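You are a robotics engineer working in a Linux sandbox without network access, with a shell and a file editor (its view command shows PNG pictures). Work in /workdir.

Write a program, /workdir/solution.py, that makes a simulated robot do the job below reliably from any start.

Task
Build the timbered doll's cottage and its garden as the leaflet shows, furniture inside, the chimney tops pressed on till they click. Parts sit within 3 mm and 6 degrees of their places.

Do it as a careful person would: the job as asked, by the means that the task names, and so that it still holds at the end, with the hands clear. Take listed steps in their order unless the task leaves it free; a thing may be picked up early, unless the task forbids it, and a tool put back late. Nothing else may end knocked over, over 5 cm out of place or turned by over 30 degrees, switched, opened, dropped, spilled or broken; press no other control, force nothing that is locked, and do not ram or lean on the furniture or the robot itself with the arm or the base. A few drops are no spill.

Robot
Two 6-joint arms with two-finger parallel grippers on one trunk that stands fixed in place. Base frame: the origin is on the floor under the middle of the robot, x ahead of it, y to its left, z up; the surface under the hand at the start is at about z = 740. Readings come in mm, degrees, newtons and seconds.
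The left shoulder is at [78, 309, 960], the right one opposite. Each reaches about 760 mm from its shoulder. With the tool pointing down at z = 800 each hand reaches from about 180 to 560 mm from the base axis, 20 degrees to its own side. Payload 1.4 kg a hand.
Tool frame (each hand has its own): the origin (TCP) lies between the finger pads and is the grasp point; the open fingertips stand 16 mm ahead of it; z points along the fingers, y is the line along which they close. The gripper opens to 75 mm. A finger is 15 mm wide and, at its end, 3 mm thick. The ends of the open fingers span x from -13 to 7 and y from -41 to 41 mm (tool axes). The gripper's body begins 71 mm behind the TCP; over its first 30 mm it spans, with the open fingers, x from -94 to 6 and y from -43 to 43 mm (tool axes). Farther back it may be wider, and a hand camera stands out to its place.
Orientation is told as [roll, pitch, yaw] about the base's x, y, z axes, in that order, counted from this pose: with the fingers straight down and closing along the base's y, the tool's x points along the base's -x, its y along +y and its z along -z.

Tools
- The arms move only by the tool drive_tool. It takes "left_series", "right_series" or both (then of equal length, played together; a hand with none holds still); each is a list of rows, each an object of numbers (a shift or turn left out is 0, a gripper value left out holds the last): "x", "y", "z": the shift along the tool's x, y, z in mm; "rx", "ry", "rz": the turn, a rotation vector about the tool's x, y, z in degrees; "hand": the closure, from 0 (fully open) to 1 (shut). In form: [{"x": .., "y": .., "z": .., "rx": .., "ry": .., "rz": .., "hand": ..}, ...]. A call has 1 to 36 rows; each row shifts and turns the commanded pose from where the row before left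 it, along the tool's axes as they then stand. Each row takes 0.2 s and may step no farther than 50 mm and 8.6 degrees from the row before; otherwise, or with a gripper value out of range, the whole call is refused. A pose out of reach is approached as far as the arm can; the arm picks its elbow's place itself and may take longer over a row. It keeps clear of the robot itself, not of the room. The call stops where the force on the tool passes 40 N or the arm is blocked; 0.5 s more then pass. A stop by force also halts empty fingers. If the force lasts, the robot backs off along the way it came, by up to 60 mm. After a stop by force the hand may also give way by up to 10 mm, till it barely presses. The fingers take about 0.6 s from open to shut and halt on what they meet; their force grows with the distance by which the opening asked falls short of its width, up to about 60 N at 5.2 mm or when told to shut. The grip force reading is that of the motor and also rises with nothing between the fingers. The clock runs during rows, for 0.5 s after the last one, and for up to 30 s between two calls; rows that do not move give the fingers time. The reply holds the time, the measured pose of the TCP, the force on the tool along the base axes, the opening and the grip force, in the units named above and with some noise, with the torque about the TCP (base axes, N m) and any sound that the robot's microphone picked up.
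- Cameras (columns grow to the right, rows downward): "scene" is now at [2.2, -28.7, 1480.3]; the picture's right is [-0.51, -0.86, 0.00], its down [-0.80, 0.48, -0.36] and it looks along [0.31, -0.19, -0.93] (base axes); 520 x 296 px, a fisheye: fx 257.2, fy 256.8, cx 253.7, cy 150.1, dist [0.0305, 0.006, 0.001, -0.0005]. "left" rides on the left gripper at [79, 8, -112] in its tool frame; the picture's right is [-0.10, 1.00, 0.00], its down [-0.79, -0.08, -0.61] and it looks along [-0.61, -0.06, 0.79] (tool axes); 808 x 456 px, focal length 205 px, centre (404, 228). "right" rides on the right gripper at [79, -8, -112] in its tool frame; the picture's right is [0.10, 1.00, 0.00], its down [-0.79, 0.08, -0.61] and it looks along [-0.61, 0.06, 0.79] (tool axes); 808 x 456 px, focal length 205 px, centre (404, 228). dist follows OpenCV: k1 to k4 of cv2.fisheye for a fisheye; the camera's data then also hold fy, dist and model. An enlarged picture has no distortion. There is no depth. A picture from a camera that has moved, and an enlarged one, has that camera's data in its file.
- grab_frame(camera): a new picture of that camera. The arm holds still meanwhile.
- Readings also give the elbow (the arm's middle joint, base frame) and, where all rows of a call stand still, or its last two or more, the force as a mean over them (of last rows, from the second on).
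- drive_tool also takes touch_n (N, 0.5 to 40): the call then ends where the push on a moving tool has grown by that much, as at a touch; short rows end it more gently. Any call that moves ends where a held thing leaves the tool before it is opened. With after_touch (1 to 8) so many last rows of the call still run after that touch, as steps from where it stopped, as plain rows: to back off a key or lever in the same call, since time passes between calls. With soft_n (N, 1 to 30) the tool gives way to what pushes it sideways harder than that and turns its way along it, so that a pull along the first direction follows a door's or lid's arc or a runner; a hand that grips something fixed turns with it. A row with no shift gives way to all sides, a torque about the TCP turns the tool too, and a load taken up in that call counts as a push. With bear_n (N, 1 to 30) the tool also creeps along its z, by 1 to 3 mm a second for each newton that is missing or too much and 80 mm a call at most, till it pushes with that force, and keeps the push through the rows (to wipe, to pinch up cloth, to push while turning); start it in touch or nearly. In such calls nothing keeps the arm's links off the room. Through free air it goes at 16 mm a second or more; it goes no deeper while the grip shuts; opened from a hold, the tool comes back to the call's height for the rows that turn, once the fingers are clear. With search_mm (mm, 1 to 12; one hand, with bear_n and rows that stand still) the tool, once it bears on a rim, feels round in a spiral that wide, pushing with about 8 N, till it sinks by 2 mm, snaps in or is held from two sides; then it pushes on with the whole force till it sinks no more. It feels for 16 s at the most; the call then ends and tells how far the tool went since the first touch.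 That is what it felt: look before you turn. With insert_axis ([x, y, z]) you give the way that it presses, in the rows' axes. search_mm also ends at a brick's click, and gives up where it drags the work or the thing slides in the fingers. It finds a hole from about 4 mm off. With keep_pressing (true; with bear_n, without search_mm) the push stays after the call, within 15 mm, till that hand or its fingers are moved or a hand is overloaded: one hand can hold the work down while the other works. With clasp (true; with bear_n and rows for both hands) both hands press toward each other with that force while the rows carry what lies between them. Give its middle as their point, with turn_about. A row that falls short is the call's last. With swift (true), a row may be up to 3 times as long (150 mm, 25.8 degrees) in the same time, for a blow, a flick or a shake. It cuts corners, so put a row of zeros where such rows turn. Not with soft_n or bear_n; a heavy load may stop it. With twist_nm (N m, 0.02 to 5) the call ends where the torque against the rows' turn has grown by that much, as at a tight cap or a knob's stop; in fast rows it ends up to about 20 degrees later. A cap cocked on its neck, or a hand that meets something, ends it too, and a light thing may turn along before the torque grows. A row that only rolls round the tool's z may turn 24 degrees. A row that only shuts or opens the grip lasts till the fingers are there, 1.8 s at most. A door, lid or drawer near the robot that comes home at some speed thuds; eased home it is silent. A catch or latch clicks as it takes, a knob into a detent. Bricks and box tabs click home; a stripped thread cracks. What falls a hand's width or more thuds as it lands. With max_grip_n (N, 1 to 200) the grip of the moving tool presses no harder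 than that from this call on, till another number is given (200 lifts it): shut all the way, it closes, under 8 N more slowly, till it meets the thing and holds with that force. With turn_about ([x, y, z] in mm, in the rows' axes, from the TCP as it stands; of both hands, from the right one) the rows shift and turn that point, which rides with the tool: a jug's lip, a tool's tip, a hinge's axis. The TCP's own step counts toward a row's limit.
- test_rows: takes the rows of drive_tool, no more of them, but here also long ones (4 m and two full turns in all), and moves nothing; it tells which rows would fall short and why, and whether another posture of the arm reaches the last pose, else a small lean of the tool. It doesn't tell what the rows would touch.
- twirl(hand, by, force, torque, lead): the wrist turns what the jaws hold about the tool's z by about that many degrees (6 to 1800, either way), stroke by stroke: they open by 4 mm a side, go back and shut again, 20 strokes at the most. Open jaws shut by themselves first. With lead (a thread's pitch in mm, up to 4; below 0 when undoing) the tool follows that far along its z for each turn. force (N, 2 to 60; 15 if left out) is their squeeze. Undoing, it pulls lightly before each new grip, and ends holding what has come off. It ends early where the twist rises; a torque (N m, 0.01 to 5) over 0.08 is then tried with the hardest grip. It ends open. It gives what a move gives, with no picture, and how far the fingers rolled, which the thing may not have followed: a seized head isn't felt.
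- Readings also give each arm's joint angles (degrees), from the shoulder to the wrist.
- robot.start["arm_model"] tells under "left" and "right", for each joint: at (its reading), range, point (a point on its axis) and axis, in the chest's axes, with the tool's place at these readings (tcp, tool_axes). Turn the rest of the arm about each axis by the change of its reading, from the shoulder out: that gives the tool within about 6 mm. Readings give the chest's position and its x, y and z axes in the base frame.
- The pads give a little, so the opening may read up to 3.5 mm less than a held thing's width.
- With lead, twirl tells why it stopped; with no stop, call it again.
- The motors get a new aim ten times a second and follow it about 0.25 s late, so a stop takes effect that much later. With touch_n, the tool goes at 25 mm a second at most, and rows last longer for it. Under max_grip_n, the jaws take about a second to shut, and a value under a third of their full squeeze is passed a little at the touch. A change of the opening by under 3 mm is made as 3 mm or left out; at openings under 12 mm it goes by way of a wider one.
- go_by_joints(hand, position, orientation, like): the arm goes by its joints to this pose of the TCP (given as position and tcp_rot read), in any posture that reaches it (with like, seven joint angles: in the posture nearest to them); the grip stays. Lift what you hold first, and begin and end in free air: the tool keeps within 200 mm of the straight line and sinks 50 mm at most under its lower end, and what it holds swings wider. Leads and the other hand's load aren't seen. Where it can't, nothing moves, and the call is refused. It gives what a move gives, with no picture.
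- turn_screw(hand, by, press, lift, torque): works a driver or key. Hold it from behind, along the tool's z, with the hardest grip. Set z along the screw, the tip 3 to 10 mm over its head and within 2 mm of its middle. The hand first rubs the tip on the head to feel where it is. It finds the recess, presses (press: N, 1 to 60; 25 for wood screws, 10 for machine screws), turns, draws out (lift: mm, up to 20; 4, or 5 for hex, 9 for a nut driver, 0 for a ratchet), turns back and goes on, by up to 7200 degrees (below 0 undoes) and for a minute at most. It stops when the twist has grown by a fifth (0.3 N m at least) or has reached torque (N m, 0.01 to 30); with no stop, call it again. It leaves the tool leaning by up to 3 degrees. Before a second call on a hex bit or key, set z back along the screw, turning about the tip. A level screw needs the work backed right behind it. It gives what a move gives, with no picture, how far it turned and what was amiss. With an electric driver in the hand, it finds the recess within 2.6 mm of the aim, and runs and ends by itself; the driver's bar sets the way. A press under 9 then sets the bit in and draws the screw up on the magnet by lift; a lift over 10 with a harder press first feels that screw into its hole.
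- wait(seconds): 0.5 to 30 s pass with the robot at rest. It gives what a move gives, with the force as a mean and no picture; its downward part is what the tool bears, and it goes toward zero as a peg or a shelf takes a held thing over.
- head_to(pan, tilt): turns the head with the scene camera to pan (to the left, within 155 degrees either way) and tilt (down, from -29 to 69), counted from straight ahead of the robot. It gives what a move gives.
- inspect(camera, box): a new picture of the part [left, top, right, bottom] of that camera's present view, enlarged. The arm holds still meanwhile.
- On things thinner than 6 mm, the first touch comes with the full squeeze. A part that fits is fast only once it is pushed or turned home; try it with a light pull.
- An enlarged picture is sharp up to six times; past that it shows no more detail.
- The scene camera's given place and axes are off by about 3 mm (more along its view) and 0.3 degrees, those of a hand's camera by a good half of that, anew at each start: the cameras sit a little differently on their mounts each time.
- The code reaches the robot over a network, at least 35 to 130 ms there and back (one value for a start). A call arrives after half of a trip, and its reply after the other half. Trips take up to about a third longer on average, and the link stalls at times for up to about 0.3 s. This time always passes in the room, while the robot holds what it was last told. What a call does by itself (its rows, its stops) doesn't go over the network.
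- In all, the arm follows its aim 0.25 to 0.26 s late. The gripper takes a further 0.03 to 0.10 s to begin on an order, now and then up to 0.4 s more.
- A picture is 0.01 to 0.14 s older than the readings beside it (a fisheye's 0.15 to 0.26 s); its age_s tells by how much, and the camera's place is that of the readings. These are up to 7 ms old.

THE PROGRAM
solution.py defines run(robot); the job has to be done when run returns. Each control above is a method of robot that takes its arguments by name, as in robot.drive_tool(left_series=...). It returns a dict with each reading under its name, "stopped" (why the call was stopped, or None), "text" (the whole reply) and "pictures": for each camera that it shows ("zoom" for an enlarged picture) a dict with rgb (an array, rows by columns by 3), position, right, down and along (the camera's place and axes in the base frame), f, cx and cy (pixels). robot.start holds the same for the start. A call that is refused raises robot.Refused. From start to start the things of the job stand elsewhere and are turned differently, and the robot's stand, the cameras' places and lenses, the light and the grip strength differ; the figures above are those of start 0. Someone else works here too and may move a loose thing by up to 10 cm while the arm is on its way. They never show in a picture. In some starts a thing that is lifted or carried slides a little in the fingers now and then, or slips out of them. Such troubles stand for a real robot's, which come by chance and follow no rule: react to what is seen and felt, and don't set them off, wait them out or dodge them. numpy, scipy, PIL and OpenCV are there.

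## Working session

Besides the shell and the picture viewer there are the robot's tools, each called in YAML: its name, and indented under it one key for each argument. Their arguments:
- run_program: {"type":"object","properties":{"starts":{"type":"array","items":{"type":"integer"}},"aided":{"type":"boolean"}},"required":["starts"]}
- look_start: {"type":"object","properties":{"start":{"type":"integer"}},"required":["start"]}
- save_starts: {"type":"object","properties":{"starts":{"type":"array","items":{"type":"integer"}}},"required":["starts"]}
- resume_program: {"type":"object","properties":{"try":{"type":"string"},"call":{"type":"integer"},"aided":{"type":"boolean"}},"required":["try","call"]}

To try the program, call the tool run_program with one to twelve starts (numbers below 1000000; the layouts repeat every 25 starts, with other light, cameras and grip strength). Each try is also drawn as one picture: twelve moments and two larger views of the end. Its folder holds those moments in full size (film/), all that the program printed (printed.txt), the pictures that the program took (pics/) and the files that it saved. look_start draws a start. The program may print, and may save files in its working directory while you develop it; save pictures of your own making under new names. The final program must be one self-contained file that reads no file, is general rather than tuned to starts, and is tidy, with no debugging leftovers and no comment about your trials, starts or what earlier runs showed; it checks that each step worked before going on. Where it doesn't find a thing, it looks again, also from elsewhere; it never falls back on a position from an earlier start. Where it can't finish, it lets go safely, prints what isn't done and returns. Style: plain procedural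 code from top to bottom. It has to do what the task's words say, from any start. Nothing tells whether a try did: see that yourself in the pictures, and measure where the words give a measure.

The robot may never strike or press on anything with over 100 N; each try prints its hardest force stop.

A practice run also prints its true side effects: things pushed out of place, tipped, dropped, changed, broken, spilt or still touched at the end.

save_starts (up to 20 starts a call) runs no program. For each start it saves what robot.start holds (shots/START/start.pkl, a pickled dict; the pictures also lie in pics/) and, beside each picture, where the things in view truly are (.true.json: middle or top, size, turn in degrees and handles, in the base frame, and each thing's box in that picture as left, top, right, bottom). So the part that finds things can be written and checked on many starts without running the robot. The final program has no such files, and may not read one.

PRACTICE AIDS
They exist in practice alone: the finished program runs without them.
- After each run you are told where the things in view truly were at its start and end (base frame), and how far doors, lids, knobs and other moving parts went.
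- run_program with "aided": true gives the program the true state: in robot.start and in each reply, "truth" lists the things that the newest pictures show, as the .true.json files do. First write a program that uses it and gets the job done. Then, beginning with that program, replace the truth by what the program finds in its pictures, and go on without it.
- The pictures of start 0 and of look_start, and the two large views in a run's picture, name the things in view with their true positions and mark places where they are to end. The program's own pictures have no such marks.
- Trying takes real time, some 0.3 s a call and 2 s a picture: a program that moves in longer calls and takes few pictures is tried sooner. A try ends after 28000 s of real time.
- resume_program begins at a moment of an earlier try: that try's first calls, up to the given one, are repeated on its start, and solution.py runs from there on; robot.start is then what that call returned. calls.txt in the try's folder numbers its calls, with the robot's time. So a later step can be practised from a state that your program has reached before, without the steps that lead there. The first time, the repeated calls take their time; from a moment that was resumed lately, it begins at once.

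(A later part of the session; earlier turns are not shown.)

```bash
cd /workdir && diff -r dev/src_ctx17a src | head -400
```

```text
diff -r dev/src_ctx17a/e_route.py src/e_route.py
115a116,123
> def nearest_variant(kind, T, like):
>     """The pose that puts a part where T does and is most like the pose like."""
>     if not kind["turns"]:
>         R = T[:3, :3].T @ like[:3, :3]
>         return T @ flat_pose(0, 0, 0, np.degrees(np.arctan2(R[1, 0] - R[0, 1], R[0, 0] + R[1, 1])))
>     return min(variants(kind, T), key=lambda variant: gap(variant, like)[1])
> 
> 
268a277,281
> def is_at_goal(part, T):
>     """Whether a part at T is in its place or on the last of its way down."""
>     return gap(T, part["goal"])[0] < part["depth"] + 5
> 
> 
271c284
<     return 12 + (part["depth"] if gap(T, part["goal"])[0] < part["depth"] + 5 else 13)
---
>     return 12 + (part["depth"] if is_at_goal(part, T) else 13)
436a450,468
> 
> 
> def plan_push(job, part, spot):
>     """The hand, and the pose in which its shut fingertips bear on a spot on top of a part."""
>     tools = np.tile(np.eye(4), (30000, 1, 1))
>     tools[:, :3, :3] = Rotation.from_quat(job["dice"].normal(size=(len(tools), 4))).as_matrix()
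>     tools = tools[(tools[:, 2, 2] < -0.3) & (np.abs(tools[:, 2, 1]) < 0.25)]
>     tips = spread_out(tools, np.array([(FINGER[0][1], 0, 16), (FINGER_FRONT, 0, 16), (FINGER[1][1], 0, FINGER[1][0])]))
>     lowest = tips[..., 2].argmin(1)
>     tools[:, :3, 3] = spot - tips[np.arange(len(tools)), lowest]
>     tools, grounds, options = tools[lowest < 2], widened(ground_of(job, [part])), []
>     shut, room = np.zeros(len(tools)), room_costs(pose(-5 * Z) @ tools, np.zeros(len(tools)), grounds)
>     for hand, arm in job["arms"].items():
>         cost = room + reach_costs(arm, tools, 30) + trunk_costs(arm, tools, shut) + bad_luck(part, hand, tools)
>         options += [(cost[k], hand, tools[k]) for k in np.argsort(cost)[:8] if np.isfinite(cost[k])]
>     for _, hand, tool in sorted(options, key=lambda option: option[0]):
>         if arm_fits(job, part, hand, tool):
>             return hand, tool
>     return None, None
diff -r dev/src_ctx17a/h_find.py src/h_find.py
247,248c247,248
< def merit(kind, T, views, found):
<     """How well a fit explains weighed views; 0 if it is not to be believed."""
---
> def merit(kind, T, views, found, least=0.5):
>     """How well a fit explains weighed views; 0 if it is not to be believed. The least share of the part has to show."""
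252c252,254
<     return total * (0.5 + found) * (found > 0.4 and total > 0.5 * shown and shown > 0.5 * whole)
---
>     by_colours = found > 0.4 and total > 0.5 * shown and shown > 0.5 * whole
>     by_edges = found > 0.7 and total > -0.3 * shown and shown > least * whole
>     return max(total, 0.3 * shown) * (0.5 + found) * (by_colours or by_edges)
362a365,374
> def fit_placed(job, part, views, bodies):
>     """Fits a part that is in its place, or has stuck on the way there; returns its pose and the share of its edges found."""
>     kind = KINDS[part["kind"]]
>     goal = nearest_variant(kind, goal_of(job, part), part["T"])
>     T, _, found = fit_near(kind, views, bodies, goal, spread(2, 2))
>     guesses = line(goal, part["T"], 6) + line(goal, shifted(goal, part["depth"] * Z), 6)
>     fits = [fit_part(kind, views, bodies, guess, spread(2, 2), (14, 8, 5, 3, 2)) for guess in guesses if found < 0.75]
>     return max([(T, found)] + [(other, share) for other, _, share in fits if share > found + 0.05], key=lambda result: result[1])
> 
> 
371c383,385
<     return same if merit(kind, same, views, found) > 1.05 * rating else T
---
>     if found < 0.75 and is_at_goal(part, part["T"]):
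>         same, found = max((same, found), fit_placed(job, part, views, bodies), key=lambda result: result[1])
>     return same if merit(kind, same, views, found, 0.15) > (0.9 if is_at_goal(part, same) else 1.05) * rating else T
diff -r dev/src_ctx17a/i_work.py src/i_work.py
11,18d10
< def nearest_variant(kind, T, like):
<     """The pose that puts a part where T does and is most like the pose like."""
<     if not kind["turns"]:
<         R = T[:3, :3].T @ like[:3, :3]
<         return T @ flat_pose(0, 0, 0, np.degrees(np.arctan2(R[1, 0] - R[0, 1], R[0, 0] + R[1, 1])))
<     return min(variants(kind, T), key=lambda variant: gap(variant, like)[1])
< 
< 
55c47,51
<     approach(job, hand, backed(tool, BACK_OFF + 6), backed(tool, 20))
---
>     for short in (24, 20, 20, 20):
>         error = approach(job, hand, backed(tool, BACK_OFF + 6), backed(tool, short))[:3]
>         DEBUG("   rehearsed", error @ tool[:3, :3])
>         if abs(error @ tool[:3, 1]) < 1.5 and np.linalg.norm(error) < 3:
>             break
59c55
<         if "out of reach" in job["reply"]["text"] and np.linalg.norm(error[:3]) > 3:
---
>         if np.linalg.norm(error[:3]) > (3 if "out of reach" in job["reply"]["text"] else 12):
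372,375c368
<     T, _, found = fit_near(kind, views, bodies, goal, spread(2, 2))
<     if found < 0.6:
<         fits = [fit_part(kind, views, bodies, guess, spread(2, 2), (14, 8, 5, 3, 2)) for guess in line(goal, left_at, 6)]
<         T, _, found = max(fits + [(T, None, found + 0.05)], key=lambda result: result[2])
---
>     T, found = fit_placed(job, dict(part, T=left_at), views, bodies)
391a385,420
> def is_wedged(part):
>     """Whether a panel has stuck on its way down its grooves, and may yet be freed by a push."""
>     if part["depth"] < 20 or part["hand"] or part["pushes"] > 2:
>         return False
>     kind = KINDS[part["kind"]]
>     beside, above = foot_errors(kind, part["T"], nearest_variant(kind, part["goal"], part["T"]))
>     return beside < 4 and 2 < above < part["depth"] and part["T"][2, 2] > 0.98
> 
> 
> def push_down(job, part):
>     """Presses on the higher end of a wedged panel with shut fingertips."""
>     kind, T = KINDS[part["kind"]], part["T"]
>     _, end, top = kind["shape"]["points"].max(0)
>     part["pushes"] += 1
>     hand, tool = plan_push(job, part, apply(T, np.array([0, (end - 16) * np.sign(T[2, 1]), top])))
>     if hand is None:
>         raise Mishap(f"the {part['kind']} cannot be pushed down")
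>     DEBUG(part["kind"], "push", hand, T[:3, 3], T[2, :3], tool[:3, 3], tool[:3, 2])
>     arm = job["arms"][hand]
>     arrive(job, hand, shifted(tool, 14 * Z), 0)
>     look(job, hand, corners_of(kind, T, 8))
>     for _ in range(6):
>         error = approach(job, hand, shifted(tool, (4 + RUN_UP) * Z), shifted(tool, 4 * Z))
>         DEBUG("   hover", error[:3])
>         if abs(error[:3] @ T[:3, 0]) < 0.7:
>             break
>     part["examined"], job["handled"] = False, True
>     glide(job, hand, line(tool_of(arm), tool, 2))
>     for newtons in range(1, 10):
>         drive(job, hand, [aim_for(arm, tool, -Z * newtons)], still=2)
>         DEBUG("   pushed", newtons, (tool_of(arm) - tool)[:3, 3], arm["force"])
>         if tool_of(arm, -Z * newtons)[2, 3] < tool[2, 3] - 4:
>             break
>     lift(job, hand, 30)
> 
> 
471c500
<     for _ in range(4):
---
>     for _ in range(5):
473c502
<         if np.abs(beside).max() < 1.1:
---
>         if abs(beside[0]) < 1.1 and abs(beside[1]) < 0.8:
475c504,506
<         tool = shifted(tool_of(job["arms"][hand]), -np.clip(beside, -4, 4))
---
>         # The chimney's play on its peg has to be taken up before the roof follows.
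>         play = 0.7 * np.sign(beside[1]) * (abs(beside[1]) > 0.8) * Y
>         tool = shifted(tool_of(job["arms"][hand]), -np.clip(beside + play, -4, 4))
diff -r dev/src_ctx17a/y_run.py src/y_run.py
13,14c13,15
<         job["parts"].append({"kind": name, "goal": goal, "depth": depth, "hand": None, "done": False,
<                              "seen at": np.zeros(3), "examined": True, "doubted": False, "clicked": False, "tried": [], "rounds": 0,
---
>         job["parts"].append({"kind": name, "goal": goal, "depth": depth, "hand": None, "seen at": np.zeros(3),
>                              "done": False, "examined": True, "doubted": False, "clicked": False,
>                              "tried": [], "rounds": 0, "pushes": 0,
56a58,66
> def look_for(job, part):
>     """Searches the table for a lost part, and then the place where it belongs; tells whether it was found."""
>     if not survey(job, [part], part["seen at"]) and part["tried"]:
>         part["T"] = goal_of(job, part)
>         examine(job, part)
>         part["done"] = is_home(job, part)
>     return part["T"] is not None
> 
> 
62c72
<         return survey(job, [part], part["seen at"])
---
>         return look_for(job, part)
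67a78,79
>     elif is_wedged(part):
>         push_down(job, part)
```

```bash
cd /workdir && python3 dev/build.py && python3 dev/names.py; sed -n 470,552p src/i_work.py; cat src/y_run.py; cp solution.py dev/built_ctx18a.py; cp -r src dev/src_ctx18a
```

```text
2962 lines
unused set()
        DEBUG_view(views, scenery(job, [part]), dict(part, T=T), "stack")
        part["T"] = T if found > 0.4 else part["T"]
    for pot in job["parts"]:
        if pot["clicked"] and not pot["hand"]:
            pot["T"] = goal_of(job, pot)
    return np.array([chimney["T"][0, 3] - roof["T"][0, 3], np.mean([part["T"][1, 3] - part["goal"][1, 3] for part in stack]), 0])


def face_stack(job, hand):
    """Brings a hand's camera to see the roof and the chimney from across the ridge; tells whether it could."""
    return go_to_view(job, hand, box_corners((-45, -85, ROOF_Z), (45, 85, CAP_Z)), lambda sides: 4 * sides[:, 1] ** 2 + 2 * sides[:, 2] ** 2)


def press_on(job, part):
    """Presses a held pot down harder and harder till it clicks, and eases off again."""
    hand, clicks = part["hand"], job["clicks"]
    tool = tool_of(job["arms"][hand])
    try:
        for newtons in range(2, 30, 2):
            error = bear_down(job, hand, tool, newtons)
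            if job["clicks"] > clicks or np.linalg.norm(error[:2]) > 6 or error[2] > 8:
                break
        for newtons in [*range(newtons - 3, 3, -3), 3, 2, 1]:
            bear_down(job, hand, tool, newtons)
    finally:
        part["clicked"] = job["clicks"] > clicks


def centre_stack(job, hand, hands):
    """With a pot in a hand's fingers, eases the chimney upright and the roof along its ridge into its place."""
    for _ in range(5):
        beside = measure_stack(job, hands)
        if abs(beside[0]) < 1.1 and abs(beside[1]) < 0.8:
            break
        # The chimney's play on its peg has to be taken up before the roof follows.
        play = 0.7 * np.sign(beside[1]) * (abs(beside[1]) > 0.8) * Y
        tool = shifted(tool_of(job["arms"][hand]), -np.clip(beside + play, -4, 4))
        any(np.abs(bear_down(job, hand, tool, 2)[:2]).max() < 0.45 for _ in range(6))


def stack_allowance(pot):
    """How far the roof and the chimney may be beside their places; it grows with the tries to better that."""
    return min(1.3 + 0.12 * len(pot["tried"]), 2.3)


def press_home(job, part):
    """Takes hold of a pot on its peg, makes it click, and sets right what that has shifted."""
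    leg = pressing_grip(job, part)
    if leg is None:
        raise Mishap("no way to press on the pot")
    if not grasp(job, part, leg):
        return
    hand, helper = leg["hand"], other_hand(leg["hand"])
    arm, hands = job["arms"][hand], [hand]
    bias = arm["bias"].copy()
    DEBUG_save(job, "held")
    try:
        if not part["clicked"]:
            press_on(job, part)
        hands += [helper] * face_stack(job, helper)
        centre_stack(job, hand, hands)
    except Mishap as mishap:
        print(f"pressing the pot: {mishap}")
    arm["bias"] = bias
    let_go(job, part)
    beside = measure_stack(job, hands)
    if part["clicked"]:
        part.update({"examined": True, "done": np.abs(beside).max() < stack_allowance(part)})
    else:
        check_placed(job, part, hands)
    lift(job, hand, 0)


def review_stack(job):
    """Checks that the work in the garden has not shifted the roof; if it has, returns a pot by which to set it right."""
    pot = min((part for part in job["parts"] if part["clicked"]), key=lambda part: part["rounds"])
    follow_kit(job)
    for hand in HANDS:
        park(job, other_hand(hand))
        if face_stack(job, hand):
            pot["done"] = abs(measure_stack(job, [hand])[1]) < stack_allowance(pot) + 0.2
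            break
    return None if pot["done"] else pot


# ---------------------------------------------------------------------------
# The job
# ---------------------------------------------------------------------------

def new_job(robot):
    job = {"robot": robot, "arms": {hand: make_arm(robot.start, hand) for hand in HANDS}, "parts": [], "clicks": 0,
           "dice": np.random.default_rng(0), "kit": pose((520, 0, 749)), "base": np.eye(4), "board": np.eye(4), "handled": True}
    holders = list(HOLDERS)
    for name, goal, depth in STEPS:
        holder = next((holder for holder in holders if holder[0] == name), None)
        job["parts"].append({"kind": name, "goal": goal, "depth": depth, "hand": None, "seen at": np.zeros(3),
                             "done": False, "examined": True, "doubted": False, "clicked": False,
                             "tried": [], "rounds": 0, "pushes": 0,
                             "T": flat_pose(*holders.pop(holders.index(holder))[1:3]) if holder else None})
    for arm, side in zip(job["arms"].values(), (1, -1)):
        arm["kit"] = inverse(job["kit"])
        arm["park"] = solve_joints(arm, pose((200, 420 * side, 980), turn(Z, 30 * side) @ DOWN))[0]
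    return job


def get_bearings(job):
    """Finds the kit and learns the arms' errors; tells whether the kit was found."""
    for hand, arm in job["arms"].items():
        drive(job, hand, eased(arm, arm["q"], arm["park"], 70))
    if not any(find_kit(job, pan) for pan in (0, -15, 15)):
        return False
    for hand in HANDS:
        calibrate_mount(job, hand)
        attempt(job, calibrate_arm, hand)
        attempt(job, park, hand)
    DEBUG_save(job, "calibrated")
    return True


def recover(job):
    """After a mishap: notes what has slipped from the fingers and frees the hands."""
    for hand, arm in job["arms"].items():
        if arm["held"] and not holds(job, arm["held"]):
            note_free(job, arm["held"], None)
        if room_around(job, hand) < 8:
            get_clear(job, hand)


def attempt(job, step, *arguments):
    """Does a step and returns its result; after a mishap it frees the hands and returns None."""
    try:
        return step(job, *arguments)
    except (Mishap, job["robot"].Refused, ValueError) as mishap:
        DEBUG_trace(mishap)
        print(f"{step.__name__}: {mishap}")
    if step is not recover:
        attempt(job, recover)
    return None


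def look_for(job, part):
    """Searches the table for a lost part, and then the place where it belongs; tells whether it was found."""
    if not survey(job, [part], part["seen at"]) and part["tried"]:
        part["T"] = goal_of(job, part)
        examine(job, part)
        part["done"] = is_home(job, part)
    return part["T"] is not None


def advance(job, part):
    """Does the next thing for a part; returns False if there is nothing that can be done."""
    if not part["hand"] and job["handled"]:
        attempt(job, follow_kit)
    if not part["hand"] and part["T"] is None:
        return look_for(job, part)
    if not part["hand"] and not part["examined"]:
        examine(job, part)
        part["done"] = is_home(job, part)
    elif needs_pressing(job, part):
        press_home(job, part)
    elif is_wedged(part):
        push_down(job, part)
    else:
        leg = next_leg(job, part)
        DEBUG_leg(job, part, leg)
        if leg is None:
            return False
        {"take": take, "table": set_down, "hand": hand_over, "goal": fit_in}[leg["to"]](job, part, leg)
    return True


def put_away(job, part):
    """Puts a held part down wherever there is room for it; if need be, just as it hangs from the fingers."""
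    kind, arm, ground = KINDS[part["kind"]], job["arms"][part["hand"]], ground_of(job)
    grounds, hanging = widened(ground), pose(R=DOWN) @ part["in hand"]
    hanging = shifted(hanging, (3 - apply(hanging, kind["skin"])[:, 2].min(initial=-16)) * Z)
    for rests, slants in ((rests_of(kind), SQUARE), (rests_of(kind), PUTTING_SLANTS), ([hanging], SQUARE)):
        legs = [some_of(stances(arm, held_grip(part), variants(kind, place), 40, grounds, slants), 0)
                for place in resting_places(job, kind, ground, rests)]
        for leg in sorted(legs, key=lambda leg: leg["cost"]):
            if np.isfinite(leg["cost"]) and arm_fits(job, part, part["hand"], leg["tool"]):
                DEBUG(part["kind"], "table (put away)")
                return set_down(job, part, leg, blindly=True)


def free_hand(job, part):
    for _ in range(4):
        if part["hand"]:
            attempt(job, put_away, part)


def build_in(job, part):
    """Works at a part till it is in its place. Where it is stuck, it puts the part down and looks anew."""
    dead_ends = failures = legs = 0
    for _ in range(30):
        went_on = attempt(job, advance, part)
        dead_ends += went_on is False
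        failures = 0 if went_on else failures + 1
        legs = legs + 1 if part["hand"] else 0
        if part is not next_part(job) or dead_ends > 3:
            break
        if part["hand"] and (went_on is False or failures > 1 or legs > 5):
            attempt(job, put_away, part)
        elif went_on is False:
            part["examined"] = False
            if dead_ends > 1 and part["T"] is not None and apply(part["T"], KINDS[part["kind"]]["skin"])[:, 2].min() < LAWN_Z + 2:
                attempt(job, nudge, part)
    free_hand(job, part)


def next_part(job):
    """The first part that is still to do. One that has long been stuck lets the others of its stage go first."""
    return min((part for part in job["parts"] if not part["done"]), default=None,
               key=lambda part: (STAGES.get(part["kind"], 0), part["rounds"] // 2))


def build(job):
    attempt(job, survey, missing_parts(job), (0, 500))
    DEBUG_save(job, "surveyed")
    while (part := next_part(job) or attempt(job, review_stack)) and part["rounds"] < 4:
        build_in(job, part)
        part["rounds"] += 1
        DEBUG_save(job, part["kind"])
        if part["hand"]:
            break
    for part in job["parts"]:
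        free_hand(job, part)
    for hand in HANDS * 2:
        attempt(job, park, hand)


def run(robot):
    job = new_job(robot)
    if attempt(job, get_bearings):
        build(job)
    left = [part["kind"] for part in job["parts"] if not part["done"]]
    print("Not done: " + ", ".join(left) if left else "The cottage and its garden are built.")
```

run_program:
  starts: [212,213,214,215,216,217,218,219,220,221,222,223]

```text
start 212: the program ran to its end; ended at 12835 s after 7728 calls; force stops 0; side effects: none; picture: runs/069_start212/film.png
truly, at the start (base frame, mm): long wall panel middle [628.0, 252.0, 778.0], turned -90.0 degrees; red door panel middle [576.0, 340.0, 778.0], turned -90.0 degrees; side wall panel middle [524.0, 220.0, 778.0], turned -90.0 degrees; window panel middle [524.0, 340.0, 778.0], turned -90.0 degrees; side wall panel middle [576.0, 220.0, 778.0], turned -90.0 degrees; window panel middle [472.0, 202.0, 778.0], turned -90.0 degrees; brick fireplace middle [493.0, 340.0, 772.0], turned 177.0 degrees; stair flight middle [695.0, 306.0, 749.0], turned -116.0 degrees; loft floor middle [392.0, 255.0, 763.0], turned -90.0 degrees; gable panel middle [468.0, -195.0, 774.0], turned -90.0 degrees; gable panel middle [520.0, -195.0, 774.0], turned -90.0 degrees; attic cot middle [413.0, -243.0, 757.0], turned -37.0 degrees; slate roof middle [598.0, -339.0, 787.0], turned 163.0 degrees; chimney stack middle [446.0, -383.0, 755.0], turned -102.0 degrees; picket fence middle [438.0, 75.0, 763.0], turned -90.0 degrees; picket fence middle [438.0, -35.0, 763.0], turned -90.0 degrees
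truly, at the end (base frame, mm): red door panel middle [570.0, 27.0, 792.0], turned 92.0 degrees; side wall panel middle [613.0, -43.0, 792.0], turned 2.0 degrees; window panel middle [572.0, -19.0, 792.0], turned 92.0 degrees; side wall panel middle [608.0, 97.0, 792.0], turned 2.0 degrees; window panel middle [569.0, 72.0, 792.0], turned -88.0 degrees; loft floor middle [611.0, 28.0, 835.0], turned -88.0 degrees; gable panel middle [609.0, 102.0, 851.0], turned 2.0 degrees; gable panel middle [614.0, -42.0, 851.0], turned -178.0 degrees; slate roof middle [612.0, 34.0, 860.0], turned -88.0 degrees; chimney stack middle [401.0, -148.0, 760.0], turned -58.0 degrees; picket fence middle [441.0, 76.0, 763.0], turned -90.0 degrees; picket fence middle [442.0, -34.0, 763.0], turned -90.0 degrees; tiny apple tree middle [341.0, 77.0, 759.0], turned -90.0 degrees; rain butt middle [429.0, -94.0, 761.0], turned 34.0 degrees; chimney top middle [409.0, -131.0, 761.0], turned -61.0 degrees; chimney top middle [383.0, 7.0, 755.0], turned 42.0 degrees
pressing the pot: the right arm was stopped: stopped in row 1 (right hand): the arm was blocked; the commanded pose is now the measured one
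pressing the pot: the right arm was stopped: stopped in row 1 (right hand): the arm was blocked; the commanded pose is now the measured one
advance: the chimney is not in its place
advance: the chimney does not go in
advance: the chimney does not go in
advance: the chimney does not go in
advance: the chimney does not go in
advance: the chimney does not go in
advance: the chimney does not go in
advance: the chimney does not go in
advance: the chimney does not go in
advance: the chimney does not go in
advance: the chimney does not go in
advance: the chimney does not go in
advance: the chimney does not go in
advance: the chimney does not go in
advance: the chimney does not go in
advance: the chimney does not go in
advance: the chimney does not go in
advance: the chimney does not go in
advance: the chimney does not go in
advance: the chimney does not go in
advance: the chimney does not go in
advance: the chimney does not go in
advance: the chimney does not go in
advance: the chimney does not go in
advance: the chimney does not go in
advance: the chimney does not go in
advance: the chimney does not go in
advance: the chimney does not go in
advance: the chimney does not go in
advance: the chimney does not go in
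advance: the chimney does not go in
advance: the chimney does not go in
advance: the chimney does not go in
advance: the chimney does not go in
advance: the chimney does not go in
advance: the chimney does not go in
advance: the chimney does not go in
advance: the chimney does not go in
advance: the chimney does not go in
advance: the chimney does not go in
advance: the chimney does not go in
advance: the chimney does not go in
Not done: chimney, pot, pot, barrel, tree, fence, fence

start 213: the program ran to its end; ended at 2125 s after 1089 calls; force stops 0; side effects: none; picture: runs/069_start213/film.png
truly, at the start (base frame, mm): long wall panel middle [528.0, 202.0, 778.0], turned -90.0 degrees; red door panel middle [476.0, 290.0, 778.0], turned -90.0 degrees; side wall panel middle [424.0, 170.0, 778.0], turned -90.0 degrees; window panel middle [424.0, 290.0, 778.0], turned -90.0 degrees; side wall panel middle [476.0, 170.0, 778.0], turned -90.0 degrees; window panel middle [372.0, 152.0, 778.0], turned -90.0 degrees; brick fireplace middle [262.0, 95.0, 772.0], turned 0.0 degrees; stair flight middle [386.0, 380.0, 769.0], turned 55.0 degrees; loft floor middle [274.0, 311.0, 763.0], turned 83.0 degrees; gable panel middle [368.0, -245.0, 774.0], turned -90.0 degrees; gable panel middle [420.0, -245.0, 774.0], turned -90.0 degrees; attic cot middle [339.0, -317.0, 757.0], turned -169.0 degrees; slate roof middle [466.0, -398.0, 788.0], turned 101.0 degrees; chimney stack middle [333.0, -213.0, 764.0], turned -83.0 degrees; picket fence middle [338.0, 25.0, 763.0], turned -90.0 degrees; picket fence middle [338.0, -85.0, 763.0], turned -90.0 degrees
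truly, at the end (base frame, mm): red door panel middle [455.0, -30.0, 792.0], turned 90.0 degrees; side wall panel middle [495.0, -100.0, 792.0], turned -180.0 degrees; window panel middle [455.0, -74.0, 792.0], turned 90.0 degrees; window panel middle [454.0, 16.0, 792.0], turned -90.0 degrees; loft floor middle [494.0, -30.0, 835.0], turned -90.0 degrees; gable panel middle [495.0, -100.0, 851.0], turned -180.0 degrees; slate roof middle [495.0, -29.0, 860.0], turned -90.0 degrees; chimney stack middle [495.0, -77.0, 906.0], turned -89.0 degrees; picket fence middle [395.0, 23.0, 777.0], turned -90.0 degrees; picket fence middle [394.0, -82.0, 777.0], turned -90.0 degrees; tiny apple tree middle [467.0, 76.0, 798.0], turned -16.0 degrees; rain butt middle [458.0, -133.0, 775.0], turned -57.0 degrees; chimney top middle [495.0, -67.0, 922.0], turned 99.0 degrees; chimney top middle [495.0, -87.0, 922.0], turned -79.0 degrees
The cottage and its garden are built.

start 214: the program ran to its end; ended at 2313 s after 1167 calls; force stops 0; side effects: none; picture: runs/069_start214/film.png
truly, at the start (base frame, mm): long wall panel middle [478.0, 102.0, 778.0], turned -90.0 degrees; red door panel middle [426.0, 190.0, 778.0], turned -90.0 degrees; side wall panel middle [374.0, 70.0, 778.0], turned -90.0 degrees; window panel middle [374.0, 190.0, 778.0], turned -90.0 degrees; side wall panel middle [426.0, 70.0, 778.0], turned -90.0 degrees; window panel middle [322.0, 52.0, 778.0], turned -90.0 degrees; brick fireplace middle [475.0, 228.0, 772.0], turned 139.0 degrees; stair flight middle [189.0, -15.0, 773.0], turned -170.0 degrees; loft floor middle [266.0, 251.0, 763.0], turned -178.0 degrees; gable panel middle [318.0, -345.0, 774.0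], turned -90.0 degrees; gable panel middle [370.0, -345.0, 774.0], turned -90.0 degrees; attic cot middle [333.0, -442.0, 757.0], turned -73.0 degrees; slate roof middle [434.0, -491.0, 788.0], turned 89.0 degrees; chimney stack middle [232.0, -400.0, 764.0], turned 141.0 degrees; picket fence middle [288.0, -75.0, 763.0], turned -90.0 degrees; picket fence middle [288.0, -185.0, 763.0], turned -90.0 degrees
truly, at the end (base frame, mm): red door panel middle [404.0, -130.0, 792.0], turned -90.0 degrees; side wall panel middle [444.0, -200.0, 792.0], turned 180.0 degrees; window panel middle [404.0, -175.0, 792.0], turned -90.0 degrees; side wall panel middle [445.0, -60.0, 792.0], turned 180.0 degrees; window panel middle [405.0, -85.0, 792.0], turned -90.0 degrees; loft floor middle [444.0, -129.0, 835.0], turned -90.0 degrees; gable panel middle [445.0, -199.0, 851.0], turned -180.0 degrees; slate roof middle [445.0, -130.0, 860.0], turned -90.0 degrees; chimney stack middle [445.0, -178.0, 906.0], turned 91.0 degrees; picket fence middle [345.0, -78.0, 777.0], turned -90.0 degrees; picket fence middle [344.0, -182.0, 777.0], turned -90.0 degrees; tiny apple tree middle [417.0, -24.0, 798.0], turned 174.0 degrees; rain butt middle [408.0, -233.0, 775.0], turned 122.0 degrees; chimney top middle [445.0, -188.0, 922.0], turned -155.0 degrees; chimney top middle [445.0, -168.0, 922.0], turned 115.0 degrees; brown project board middle [350.0, -130.0, 751.0], turned -90.0 degrees
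The cottage and its garden are built.

start 215: the program ran to its end; ended at 2455 s after 1249 calls; force stops 0; side effects: none; picture: runs/069_start215/film.png
truly, at the start (base frame, mm): long wall panel middle [578.0, 202.0, 778.0], turned -90.0 degrees; red door panel middle [526.0, 290.0, 778.0], turned -90.0 degrees; side wall panel middle [474.0, 170.0, 778.0], turned -90.0 degrees; window panel middle [474.0, 290.0, 778.0], turned -90.0 degrees; side wall panel middle [526.0, 170.0, 778.0], turned -90.0 degrees; window panel middle [422.0, 152.0, 778.0], turned -90.0 degrees; brick fireplace middle [343.0, 340.0, 772.0], turned 82.0 degrees; stair flight middle [500.0, 211.0, 773.0], turned 95.0 degrees; loft floor middle [342.0, 205.0, 763.0], turned -90.0 degrees; gable panel middle [418.0, -245.0, 774.0], turned -90.0 degrees; gable panel middle [470.0, -245.0, 774.0], turned -90.0 degrees; attic cot middle [372.0, -365.0, 757.0], turned -5.0 degrees; slate roof middle [613.0, -334.0, 788.0], turned -11.0 degrees; chimney stack middle [373.0, -179.0, 764.0], turned -139.0 degrees; picket fence middle [388.0, 25.0, 763.0], turned -90.0 degrees; picket fence middle [388.0, -85.0, 763.0], turned -90.0 degrees
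truly, at the end (base frame, mm): red door panel middle [505.0, -30.0, 792.0], turned -90.0 degrees; side wall panel middle [544.0, -100.0, 792.0], turned 0.0 degrees; window panel middle [504.0, -75.0, 792.0], turned -91.0 degrees; window panel middle [504.0, 15.0, 792.0], turned -90.0 degrees; loft floor middle [544.0, -30.0, 835.0], turned -90.0 degrees; gable panel middle [544.0, -100.0, 851.0], turned -180.0 degrees; slate roof middle [544.0, -30.0, 860.0], turned -90.0 degrees; chimney stack middle [545.0, -77.0, 906.0], turned -89.0 degrees; picket fence middle [444.0, 22.0, 777.0], turned -90.0 degrees; picket fence middle [445.0, -82.0, 777.0], turned -90.0 degrees; tiny apple tree middle [514.0, 77.0, 798.0], turned -23.0 degrees; rain butt middle [508.0, -133.0, 775.0], turned -144.0 degrees; chimney top middle [544.0, -67.0, 922.0], turned -103.0 degrees; chimney top middle [545.0, -87.0, 922.0], turned 133.0 degrees
The cottage and its garden are built.

start 216: the program ran to its end; ended at 2505 s after 1288 calls; force stops 0; side effects: none; picture: runs/069_start216/film.png
truly, at the start (base frame, mm): long wall panel middle [578.0, 252.0, 778.0], turned -90.0 degrees; red door panel middle [526.0, 340.0, 778.0], turned -90.0 degrees; side wall panel middle [474.0, 220.0, 778.0], turned -90.0 degrees; window panel middle [474.0, 340.0, 778.0], turned -90.0 degrees; side wall panel middle [526.0, 220.0, 778.0], turned -90.0 degrees; window panel middle [422.0, 202.0, 778.0], turned -90.0 degrees; brick fireplace middle [507.0, 385.0, 772.0], turned -84.0 degrees; stair flight middle [377.0, 371.0, 773.0], turned -139.0 degrees; loft floor middle [342.0, 255.0, 763.0], turned -90.0 degrees; gable panel middle [418.0, -195.0, 774.0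], turned -90.0 degrees; gable panel middle [470.0, -195.0, 774.0], turned -90.0 degrees; attic cot middle [317.0, -235.0, 757.0], turned -60.0 degrees; slate roof middle [550.0, -230.0, 788.0], turned -90.0 degrees; chimney stack middle [406.0, -293.0, 764.0], turned -96.0 degrees; picket fence middle [388.0, 75.0, 763.0], turned -90.0 degrees; picket fence middle [388.0, -35.0, 763.0], turned -90.0 degrees
truly, at the end (base frame, mm): red door panel middle [506.0, 21.0, 792.0], turned 90.0 degrees; side wall panel middle [545.0, -49.0, 792.0], turned 0.0 degrees; window panel middle [505.0, -23.0, 792.0], turned 90.0 degrees; window panel middle [505.0, 67.0, 792.0], turned -90.0 degrees; loft floor middle [545.0, 22.0, 835.0], turned -90.0 degrees; gable panel middle [546.0, -49.0, 851.0], turned 180.0 degrees; slate roof middle [546.0, 22.0, 860.0], turned -90.0 degrees; chimney stack middle [546.0, -26.0, 906.0], turned -87.0 degrees; picket fence middle [446.0, 74.0, 777.0], turned -91.0 degrees; picket fence middle [445.0, -30.0, 777.0], turned -90.0 degrees; tiny apple tree middle [518.0, 127.0, 798.0], turned -11.0 degrees; rain butt middle [509.0, -81.0, 775.0], turned -118.0 degrees; chimney top middle [545.0, -16.0, 922.0], turned -140.0 degrees; chimney top middle [546.0, -36.0, 922.0], turned -166.0 degrees
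The cottage and its garden are built.

start 217: the program ran to its end; ended at 2593 s after 1335 calls; force stops 1, the hardest at 40 N; side effects: none; picture: runs/069_start217/film.png
truly, at the start (base frame, mm): long wall panel middle [578.0, 152.0, 778.0], turned -90.0 degrees; red door panel middle [526.0, 240.0, 778.0], turned -90.0 degrees; side wall panel middle [474.0, 120.0, 778.0], turned -90.0 degrees; window panel middle [474.0, 240.0, 778.0], turned -90.0 degrees; side wall panel middle [526.0, 120.0, 778.0], turned -90.0 degrees; window panel middle [422.0, 102.0, 778.0], turned -90.0 degrees; brick fireplace middle [361.0, 262.0, 772.0], turned 115.0 degrees; stair flight middle [498.0, 327.0, 770.0], turned -61.0 degrees; loft floor middle [342.0, 155.0, 763.0], turned -90.0 degrees; gable panel middle [418.0, -295.0, 774.0], turned -90.0 degrees; gable panel middle [470.0, -295.0, 774.0], turned -90.0 degrees; attic cot middle [270.0, -290.0, 750.0], turned -99.0 degrees; slate roof middle [597.0, -414.0, 783.0], turned -72.0 degrees; chimney stack middle [333.0, -179.0, 764.0], turned -19.0 degrees; picket fence middle [388.0, -25.0, 763.0], turned -90.0 degrees; picket fence middle [388.0, -135.0, 763.0], turned -90.0 degrees
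truly, at the end (base frame, mm): red door panel middle [504.0, -80.0, 792.0], turned -90.0 degrees; side wall panel middle [544.0, -150.0, 792.0], turned -180.0 degrees; window panel middle [505.0, -125.0, 792.0], turned -90.0 degrees; side wall panel middle [544.0, -10.0, 792.0], turned 0.0 degrees; window panel middle [504.0, -35.0, 792.0], turned -90.0 degrees; loft floor middle [544.0, -79.0, 835.0], turned -90.0 degrees; gable panel middle [545.0, -149.0, 851.0], turned -180.0 degrees; slate roof middle [545.0, -79.0, 860.0], turned -90.0 degrees; chimney stack middle [545.0, -127.0, 906.0], turned -89.0 degrees; picket fence middle [445.0, -28.0, 777.0], turned -90.0 degrees; picket fence middle [445.0, -132.0, 777.0], turned -90.0 degrees; tiny apple tree middle [517.0, 26.0, 798.0], turned -31.0 degrees; rain butt middle [508.0, -183.0, 775.0], turned 160.0 degrees; chimney top middle [545.0, -117.0, 922.0], turned 121.0 degrees; chimney top middle [545.0, -137.0, 922.0], turned 7.0 degrees
advance: the left arm was stopped: stopped in row 3 (left hand): the force on the tool passed its limit at 40 N (the readings are from after the stop); the commanded pose is now the measured one
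The cottage and its garden are built.

start 218: the program ran to its end; ended at 2346 s after 1221 calls; force stops 0; side effects: none; picture: runs/069_start218/film.png
truly, at the start (base frame, mm): long wall panel middle [578.0, 102.0, 778.0], turned -90.0 degrees; red door panel middle [526.0, 190.0, 778.0], turned -90.0 degrees; side wall panel middle [474.0, 70.0, 778.0], turned -90.0 degrees; window panel middle [474.0, 190.0, 778.0], turned -90.0 degrees; side wall panel middle [526.0, 70.0, 778.0], turned -90.0 degrees; window panel middle [422.0, 52.0, 778.0], turned -90.0 degrees; brick fireplace middle [363.0, 210.0, 772.0], turned 103.0 degrees; stair flight middle [518.0, 254.0, 773.0], turned 150.0 degrees; loft floor middle [342.0, 105.0, 763.0], turned -90.0 degrees; gable panel middle [418.0, -345.0, 774.0], turned -90.0 degrees; gable panel middle [470.0, -345.0, 774.0], turned -90.0 degrees; attic cot middle [400.0, -500.0, 757.0], turned -45.0 degrees; slate roof middle [584.0, -417.0, 788.0], turned -5.0 degrees; chimney stack middle [323.0, -512.0, 764.0], turned 96.0 degrees; picket fence middle [388.0, -75.0, 763.0], turned -90.0 degrees; picket fence middle [388.0, -185.0, 763.0], turned -90.0 degrees
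truly, at the end (base frame, mm): red door panel middle [505.0, -129.0, 792.0], turned -90.0 degrees; side wall panel middle [545.0, -200.0, 792.0], turned -180.0 degrees; window panel middle [505.0, -175.0, 792.0], turned -90.0 degrees; window panel middle [505.0, -84.0, 792.0], turned -90.0 degrees; loft floor middle [545.0, -130.0, 835.0], turned -90.0 degrees; gable panel middle [546.0, -199.0, 851.0], turned 0.0 degrees; slate roof middle [546.0, -129.0, 860.0], turned -90.0 degrees; chimney stack middle [546.0, -177.0, 906.0], turned 91.0 degrees; picket fence middle [445.0, -78.0, 777.0], turned -90.0 degrees; picket fence middle [445.0, -182.0, 777.0], turned -90.0 degrees; tiny apple tree middle [517.0, -24.0, 798.0], turned -13.0 degrees; rain butt middle [509.0, -232.0, 775.0], turned 163.0 degrees; chimney top middle [546.0, -187.0, 922.0], turned 176.0 degrees; chimney top middle [546.0, -167.0, 922.0], turned 139.0 degrees
The cottage and its garden are built.

start 219: the program ran to its end; ended at 2316 s after 1179 calls; force stops 0; side effects: none; picture: runs/069_start219/film.png
truly, at the start (base frame, mm): long wall panel middle [578.0, 202.0, 778.0], turned -90.0 degrees; red door panel middle [526.0, 290.0, 778.0], turned -90.0 degrees; side wall panel middle [474.0, 170.0, 778.0], turned -90.0 degrees; window panel middle [474.0, 290.0, 778.0], turned -90.0 degrees; side wall panel middle [526.0, 170.0, 778.0], turned -90.0 degrees; window panel middle [422.0, 152.0, 778.0], turned -90.0 degrees; brick fireplace middle [337.0, 129.0, 772.0], turned -149.0 degrees; stair flight middle [426.0, 269.0, 773.0], turned -132.0 degrees; loft floor middle [321.0, 316.0, 763.0], turned 89.0 degrees; gable panel middle [418.0, -245.0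, 774.0], turned -90.0 degrees; gable panel middle [470.0, -245.0, 774.0], turned -90.0 degrees; attic cot middle [357.0, -299.0, 757.0], turned -46.0 degrees; slate roof middle [561.0, -381.0, 788.0], turned -76.0 degrees; chimney stack middle [413.0, -376.0, 764.0], turned 145.0 degrees; picket fence middle [388.0, 25.0, 763.0], turned -90.0 degrees; picket fence middle [388.0, -85.0, 763.0], turned -90.0 degrees
truly, at the end (base frame, mm): red door panel middle [504.0, -30.0, 792.0], turned 90.0 degrees; side wall panel middle [544.0, -100.0, 792.0], turned 0.0 degrees; window panel middle [504.0, -75.0, 792.0], turned 90.0 degrees; window panel middle [504.0, 16.0, 792.0], turned -90.0 degrees; loft floor middle [544.0, -29.0, 835.0], turned -90.0 degrees; gable panel middle [544.0, -99.0, 851.0], turned 180.0 degrees; slate roof middle [544.0, -29.0, 860.0], turned -90.0 degrees; chimney stack middle [545.0, -77.0, 906.0], turned 90.0 degrees; picket fence middle [444.0, 22.0, 777.0], turned -90.0 degrees; picket fence middle [445.0, -82.0, 777.0], turned -90.0 degrees; tiny apple tree middle [516.0, 76.0, 798.0], turned 12.0 degrees; rain butt middle [508.0, -132.0, 775.0], turned -105.0 degrees; chimney top middle [545.0, -87.0, 922.0], turned -90.0 degrees; chimney top middle [545.0, -67.0, 922.0], turned -88.0 degrees
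advance: the left arm was stopped: stopped in row 3 (left hand): the held thing left the tool; the commanded pose is now the measured one
The cottage and its garden are built.

start 220: the program ran to its end; ended at 2009 s after 1040 calls; force stops 0; side effects: none; picture: runs/069_start220/film.png
truly, at the start (base frame, mm): long wall panel middle [528.0, 152.0, 778.0], turned -90.0 degrees; red door panel middle [476.0, 240.0, 778.0], turned -90.0 degrees; side wall panel middle [424.0, 120.0, 778.0], turned -90.0 degrees; window panel middle [424.0, 240.0, 778.0], turned -90.0 degrees; side wall panel middle [476.0, 120.0, 778.0], turned -90.0 degrees; window panel middle [372.0, 102.0, 778.0], turned -90.0 degrees; brick fireplace middle [493.0, 297.0, 772.0], turned 48.0 degrees; stair flight middle [375.0, 344.0, 749.0], turned 168.0 degrees; loft floor middle [292.0, 155.0, 763.0], turned -90.0 degrees; gable panel middle [368.0, -295.0, 774.0], turned -90.0 degrees; gable panel middle [420.0, -295.0, 774.0], turned -90.0 degrees; attic cot middle [288.0, -200.0, 757.0], turned -105.0 degrees; slate roof middle [451.0, -450.0, 788.0], turned 57.0 degrees; chimney stack middle [264.0, -258.0, 764.0], turned 39.0 degrees; picket fence middle [338.0, -25.0, 763.0], turned -90.0 degrees; picket fence middle [338.0, -135.0, 763.0], turned -90.0 degrees
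truly, at the end (base frame, mm): red door panel middle [454.0, -80.0, 792.0], turned -90.0 degrees; side wall panel middle [494.0, -150.0, 792.0], turned 180.0 degrees; window panel middle [454.0, -125.0, 792.0], turned -90.0 degrees; window panel middle [454.0, -35.0, 792.0], turned -91.0 degrees; loft floor middle [494.0, -81.0, 835.0], turned -90.0 degrees; gable panel middle [495.0, -150.0, 851.0], turned -180.0 degrees; slate roof middle [495.0, -79.0, 860.0], turned -90.0 degrees; chimney stack middle [495.0, -127.0, 906.0], turned -92.0 degrees; picket fence middle [394.0, -29.0, 777.0], turned -90.0 degrees; picket fence middle [394.0, -133.0, 777.0], turned -90.0 degrees; tiny apple tree middle [466.0, 26.0, 798.0], turned -9.0 degrees; rain butt middle [459.0, -183.0, 775.0], turned 28.0 degrees; chimney top middle [495.0, -137.0, 922.0], turned -82.0 degrees; chimney top middle [495.0, -117.0, 922.0], turned -167.0 degrees
The cottage and its garden are built.

start 221: the program ran to its end; ended at 4557 s after 2277 calls; force stops 0; side effects: none; picture: runs/069_start221/film.png
truly, at the start (base frame, mm): long wall panel middle [578.0, 202.0, 778.0], turned -90.0 degrees; red door panel middle [526.0, 290.0, 778.0], turned -90.0 degrees; side wall panel middle [474.0, 170.0, 778.0], turned -90.0 degrees; window panel middle [474.0, 290.0, 778.0], turned -90.0 degrees; side wall panel middle [526.0, 170.0, 778.0], turned -90.0 degrees; window panel middle [422.0, 152.0, 778.0], turned -90.0 degrees; brick fireplace middle [591.0, 324.0, 772.0], turned -76.0 degrees; stair flight middle [408.0, 344.0, 773.0], turned -94.0 degrees; loft floor middle [342.0, 205.0, 763.0], turned -90.0 degrees; gable panel middle [418.0, -245.0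, 774.0], turned -90.0 degrees; gable panel middle [470.0, -245.0, 774.0], turned -90.0 degrees; attic cot middle [341.0, -430.0, 754.0], turned 38.0 degrees; slate roof middle [550.0, -280.0, 788.0], turned -90.0 degrees; chimney stack middle [461.0, -412.0, 764.0], turned 36.0 degrees; picket fence middle [388.0, 25.0, 763.0], turned -90.0 degrees; picket fence middle [388.0, -85.0, 763.0], turned -90.0 degrees
truly, at the end (base frame, mm): red door panel middle [504.0, -30.0, 792.0], turned -90.0 degrees; side wall panel middle [544.0, -100.0, 792.0], turned 0.0 degrees; window panel middle [504.0, -75.0, 792.0], turned -90.0 degrees; window panel middle [504.0, 15.0, 792.0], turned -90.0 degrees; loft floor middle [545.0, -30.0, 835.0], turned -90.0 degrees; gable panel middle [545.0, -100.0, 851.0], turned 180.0 degrees; slate roof middle [545.0, -29.0, 860.0], turned -90.0 degrees; chimney stack middle [545.0, -77.0, 906.0], turned 90.0 degrees; picket fence middle [444.0, 22.0, 777.0], turned -90.0 degrees; picket fence middle [445.0, -82.0, 777.0], turned -90.0 degrees; tiny apple tree middle [516.0, 76.0, 798.0], turned 162.0 degrees; rain butt middle [509.0, -133.0, 775.0], turned -1.0 degrees; chimney top middle [545.0, -87.0, 922.0], turned -153.0 degrees; chimney top middle [545.0, -67.0, 922.0], turned -176.0 degrees
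advance: the long wall cannot be made out in the hand
advance: the long wall cannot be made out in the hand
advance: the left arm was stopped: stopped in row 3 (left hand): the held thing left the tool; the commanded pose is now the measured one
The cottage and its garden are built.

start 222: the program ran to its end; ended at 2120 s after 1055 calls; force stops 0; side effects: none; picture: runs/069_start222/film.png
truly, at the start (base frame, mm): long wall panel middle [478.0, 152.0, 778.0], turned -90.0 degrees; red door panel middle [426.0, 240.0, 778.0], turned -90.0 degrees; side wall panel middle [374.0, 120.0, 778.0], turned -90.0 degrees; window panel middle [374.0, 240.0, 778.0], turned -90.0 degrees; side wall panel middle [426.0, 120.0, 778.0], turned -90.0 degrees; window panel middle [322.0, 102.0, 778.0], turned -90.0 degrees; brick fireplace middle [360.0, 184.0, 772.0], turned 82.0 degrees; stair flight middle [310.0, 297.0, 773.0], turned 175.0 degrees; loft floor middle [242.0, 155.0, 763.0], turned -90.0 degrees; gable panel middle [318.0, -295.0, 774.0], turned -90.0 degrees; gable panel middle [370.0, -295.0, 774.0], turned -90.0 degrees; attic cot middle [194.0, -353.0, 757.0], turned 106.0 degrees; slate roof middle [450.0, -330.0, 788.0], turned -90.0 degrees; chimney stack middle [273.0, -237.0, 764.0], turned 9.0 degrees; picket fence middle [288.0, -25.0, 763.0], turned -90.0 degrees; picket fence middle [288.0, -135.0, 763.0], turned -90.0 degrees
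truly, at the end (base frame, mm): red door panel middle [405.0, -80.0, 792.0], turned -90.0 degrees; side wall panel middle [444.0, -150.0, 792.0], turned -180.0 degrees; window panel middle [404.0, -125.0, 792.0], turned -90.0 degrees; side wall panel middle [444.0, -9.0, 792.0], turned 0.0 degrees; window panel middle [404.0, -35.0, 792.0], turned -90.0 degrees; loft floor middle [444.0, -80.0, 835.0], turned -90.0 degrees; gable panel middle [445.0, -150.0, 851.0], turned -180.0 degrees; slate roof middle [444.0, -79.0, 860.0], turned -90.0 degrees; chimney stack middle [445.0, -127.0, 906.0], turned -88.0 degrees; picket fence middle [344.0, -28.0, 777.0], turned -90.0 degrees; picket fence middle [344.0, -132.0, 777.0], turned -90.0 degrees; tiny apple tree middle [417.0, 26.0, 798.0], turned 4.0 degrees; rain butt middle [408.0, -182.0, 775.0], turned 87.0 degrees; chimney top middle [444.0, -117.0, 922.0], turned -96.0 degrees; chimney top middle [445.0, -137.0, 922.0], turned 164.0 degrees; brown project board middle [350.0, -80.0, 751.0], turned -90.0 degrees
advance: no clear way for the right arm
The cottage and its garden are built.

start 223: the program ran to its end; ended at 2395 s after 1226 calls; force stops 0; side effects: none; picture: runs/069_start223/film.png
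truly, at the start (base frame, mm): long wall panel middle [578.0, 252.0, 778.0], turned -90.0 degrees; red door panel middle [526.0, 340.0, 778.0], turned -90.0 degrees; side wall panel middle [474.0, 220.0, 778.0], turned -90.0 degrees; window panel middle [474.0, 340.0, 778.0], turned -90.0 degrees; side wall panel middle [526.0, 220.0, 778.0], turned -90.0 degrees; window panel middle [422.0, 202.0, 778.0], turned -90.0 degrees; brick fireplace middle [352.0, 124.0, 772.0], turned 88.0 degrees; stair flight middle [381.0, 423.0, 771.0], turned -108.0 degrees; loft floor middle [342.0, 255.0, 763.0], turned -90.0 degrees; gable panel middle [418.0, -195.0, 774.0], turned -90.0 degrees; gable panel middle [470.0, -195.0, 774.0], turned -90.0 degrees; attic cot middle [453.0, -328.0, 757.0], turned -146.0 degrees; slate roof middle [590.0, -302.0, 788.0], turned 34.0 degrees; chimney stack middle [404.0, -310.0, 764.0], turned 78.0 degrees; picket fence middle [388.0, 75.0, 763.0], turned -90.0 degrees; picket fence middle [388.0, -35.0, 763.0], turned -90.0 degrees
truly, at the end (base frame, mm): red door panel middle [505.0, 21.0, 792.0], turned 90.0 degrees; side wall panel middle [545.0, -49.0, 792.0], turned 0.0 degrees; window panel middle [505.0, -24.0, 792.0], turned 90.0 degrees; window panel middle [505.0, 66.0, 792.0], turned -90.0 degrees; loft floor middle [545.0, 20.0, 835.0], turned -90.0 degrees; gable panel middle [546.0, -50.0, 851.0], turned -180.0 degrees; slate roof middle [546.0, 21.0, 860.0], turned -90.0 degrees; chimney stack middle [546.0, -27.0, 906.0], turned 92.0 degrees; picket fence middle [445.0, 73.0, 777.0], turned -90.0 degrees; picket fence middle [445.0, -32.0, 777.0], turned -90.0 degrees; tiny apple tree middle [517.0, 126.0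, 798.0], turned 38.0 degrees; rain butt middle [509.0, -82.0, 775.0], turned 12.0 degrees; chimney top middle [546.0, -17.0, 922.0], turned 151.0 degrees; chimney top middle [546.0, -37.0, 922.0], turned -147.0 degrees
The cottage and its garden are built.
```

```bash
cd /workdir; ls runs/069_start212 | head; ls runs/069_start212/pics | wc -l; wc -l runs/069_start212/calls.txt; head -5 runs/069_start212/calls.txt | cut -c1-250; grep -n -i "click\|thud\|blocked" runs/069_start212/calls.txt | head -40 | cut -c1-260; cat dev/pics.py; cat dev/raw.py
```

```text
calls.txt
film
film.png
pics
printed.txt
solution.py
7410
7728 runs/069_start212/calls.txt
1 2.2 s drive_tool
2 4.2 s drive_tool
3 5.4 s head_to
4 5.4 s grab_frame
5 5.5 s inspect
from lib import *
run='/workdir/runs/'+sys.argv[1];pf=picture_files(run);ims=[]
for n in map(int,sys.argv[2].split(',')):
    im=bgr(cv2.imread(pf[n])[...,::-1],.7);s=float(sys.argv[3]) if len(sys.argv)>3 else .6
    im=cv2.resize(im,None,fx=s,fy=s,interpolation=cv2.INTER_AREA);cv2.putText(im,str(n),(3,14),0,.5,(0,0,255),1);ims.append(im)
mont(ims,int(sys.argv[4]) if len(sys.argv)>4 else 3,'/workdir/v/a.png',1)
from lib import *
import json
def raw_view(run,call,origin,bodies,prev=None):
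    f=picture_files('/workdir/runs/'+run)[call];j=json.load(open(f[:-3]+'json'));j['rgb']=cv2.imread(f)[...,::-1]
    for k,a in (('f','focal'),):
        pass
    T0=inverse(pose(origin))@camera_pose(j)
    v=make_view(j,T0 if prev is None else prev@T0,[])
    best=None;dice=np.random.default_rng(0)
    for k in range(14):
        T=v['T'] if k==0 else nudged(v['T'],dice.normal(0,1,6)*np.r_[6,6,6,.04,.04,.04]*(1 if prev is None else .15))
        w=dict(v,T=T);set_gain(w,bodies)
        r=fit([w],bodies,range(len(FIXED)),T,spread(15,4),True,(8,5,3,2),40)
        r=fit([w],bodies,range(len(FIXED)),r[0],spread(5,2),True,(8,5,3,2),0)
        if best is None or r[2]>best[2]: best=r
        if best[2]>.75:break
    v['T']=best[0];v['found']=best[2];set_gain(v,bodies)
    return v,best[0]@inverse(T0)
```

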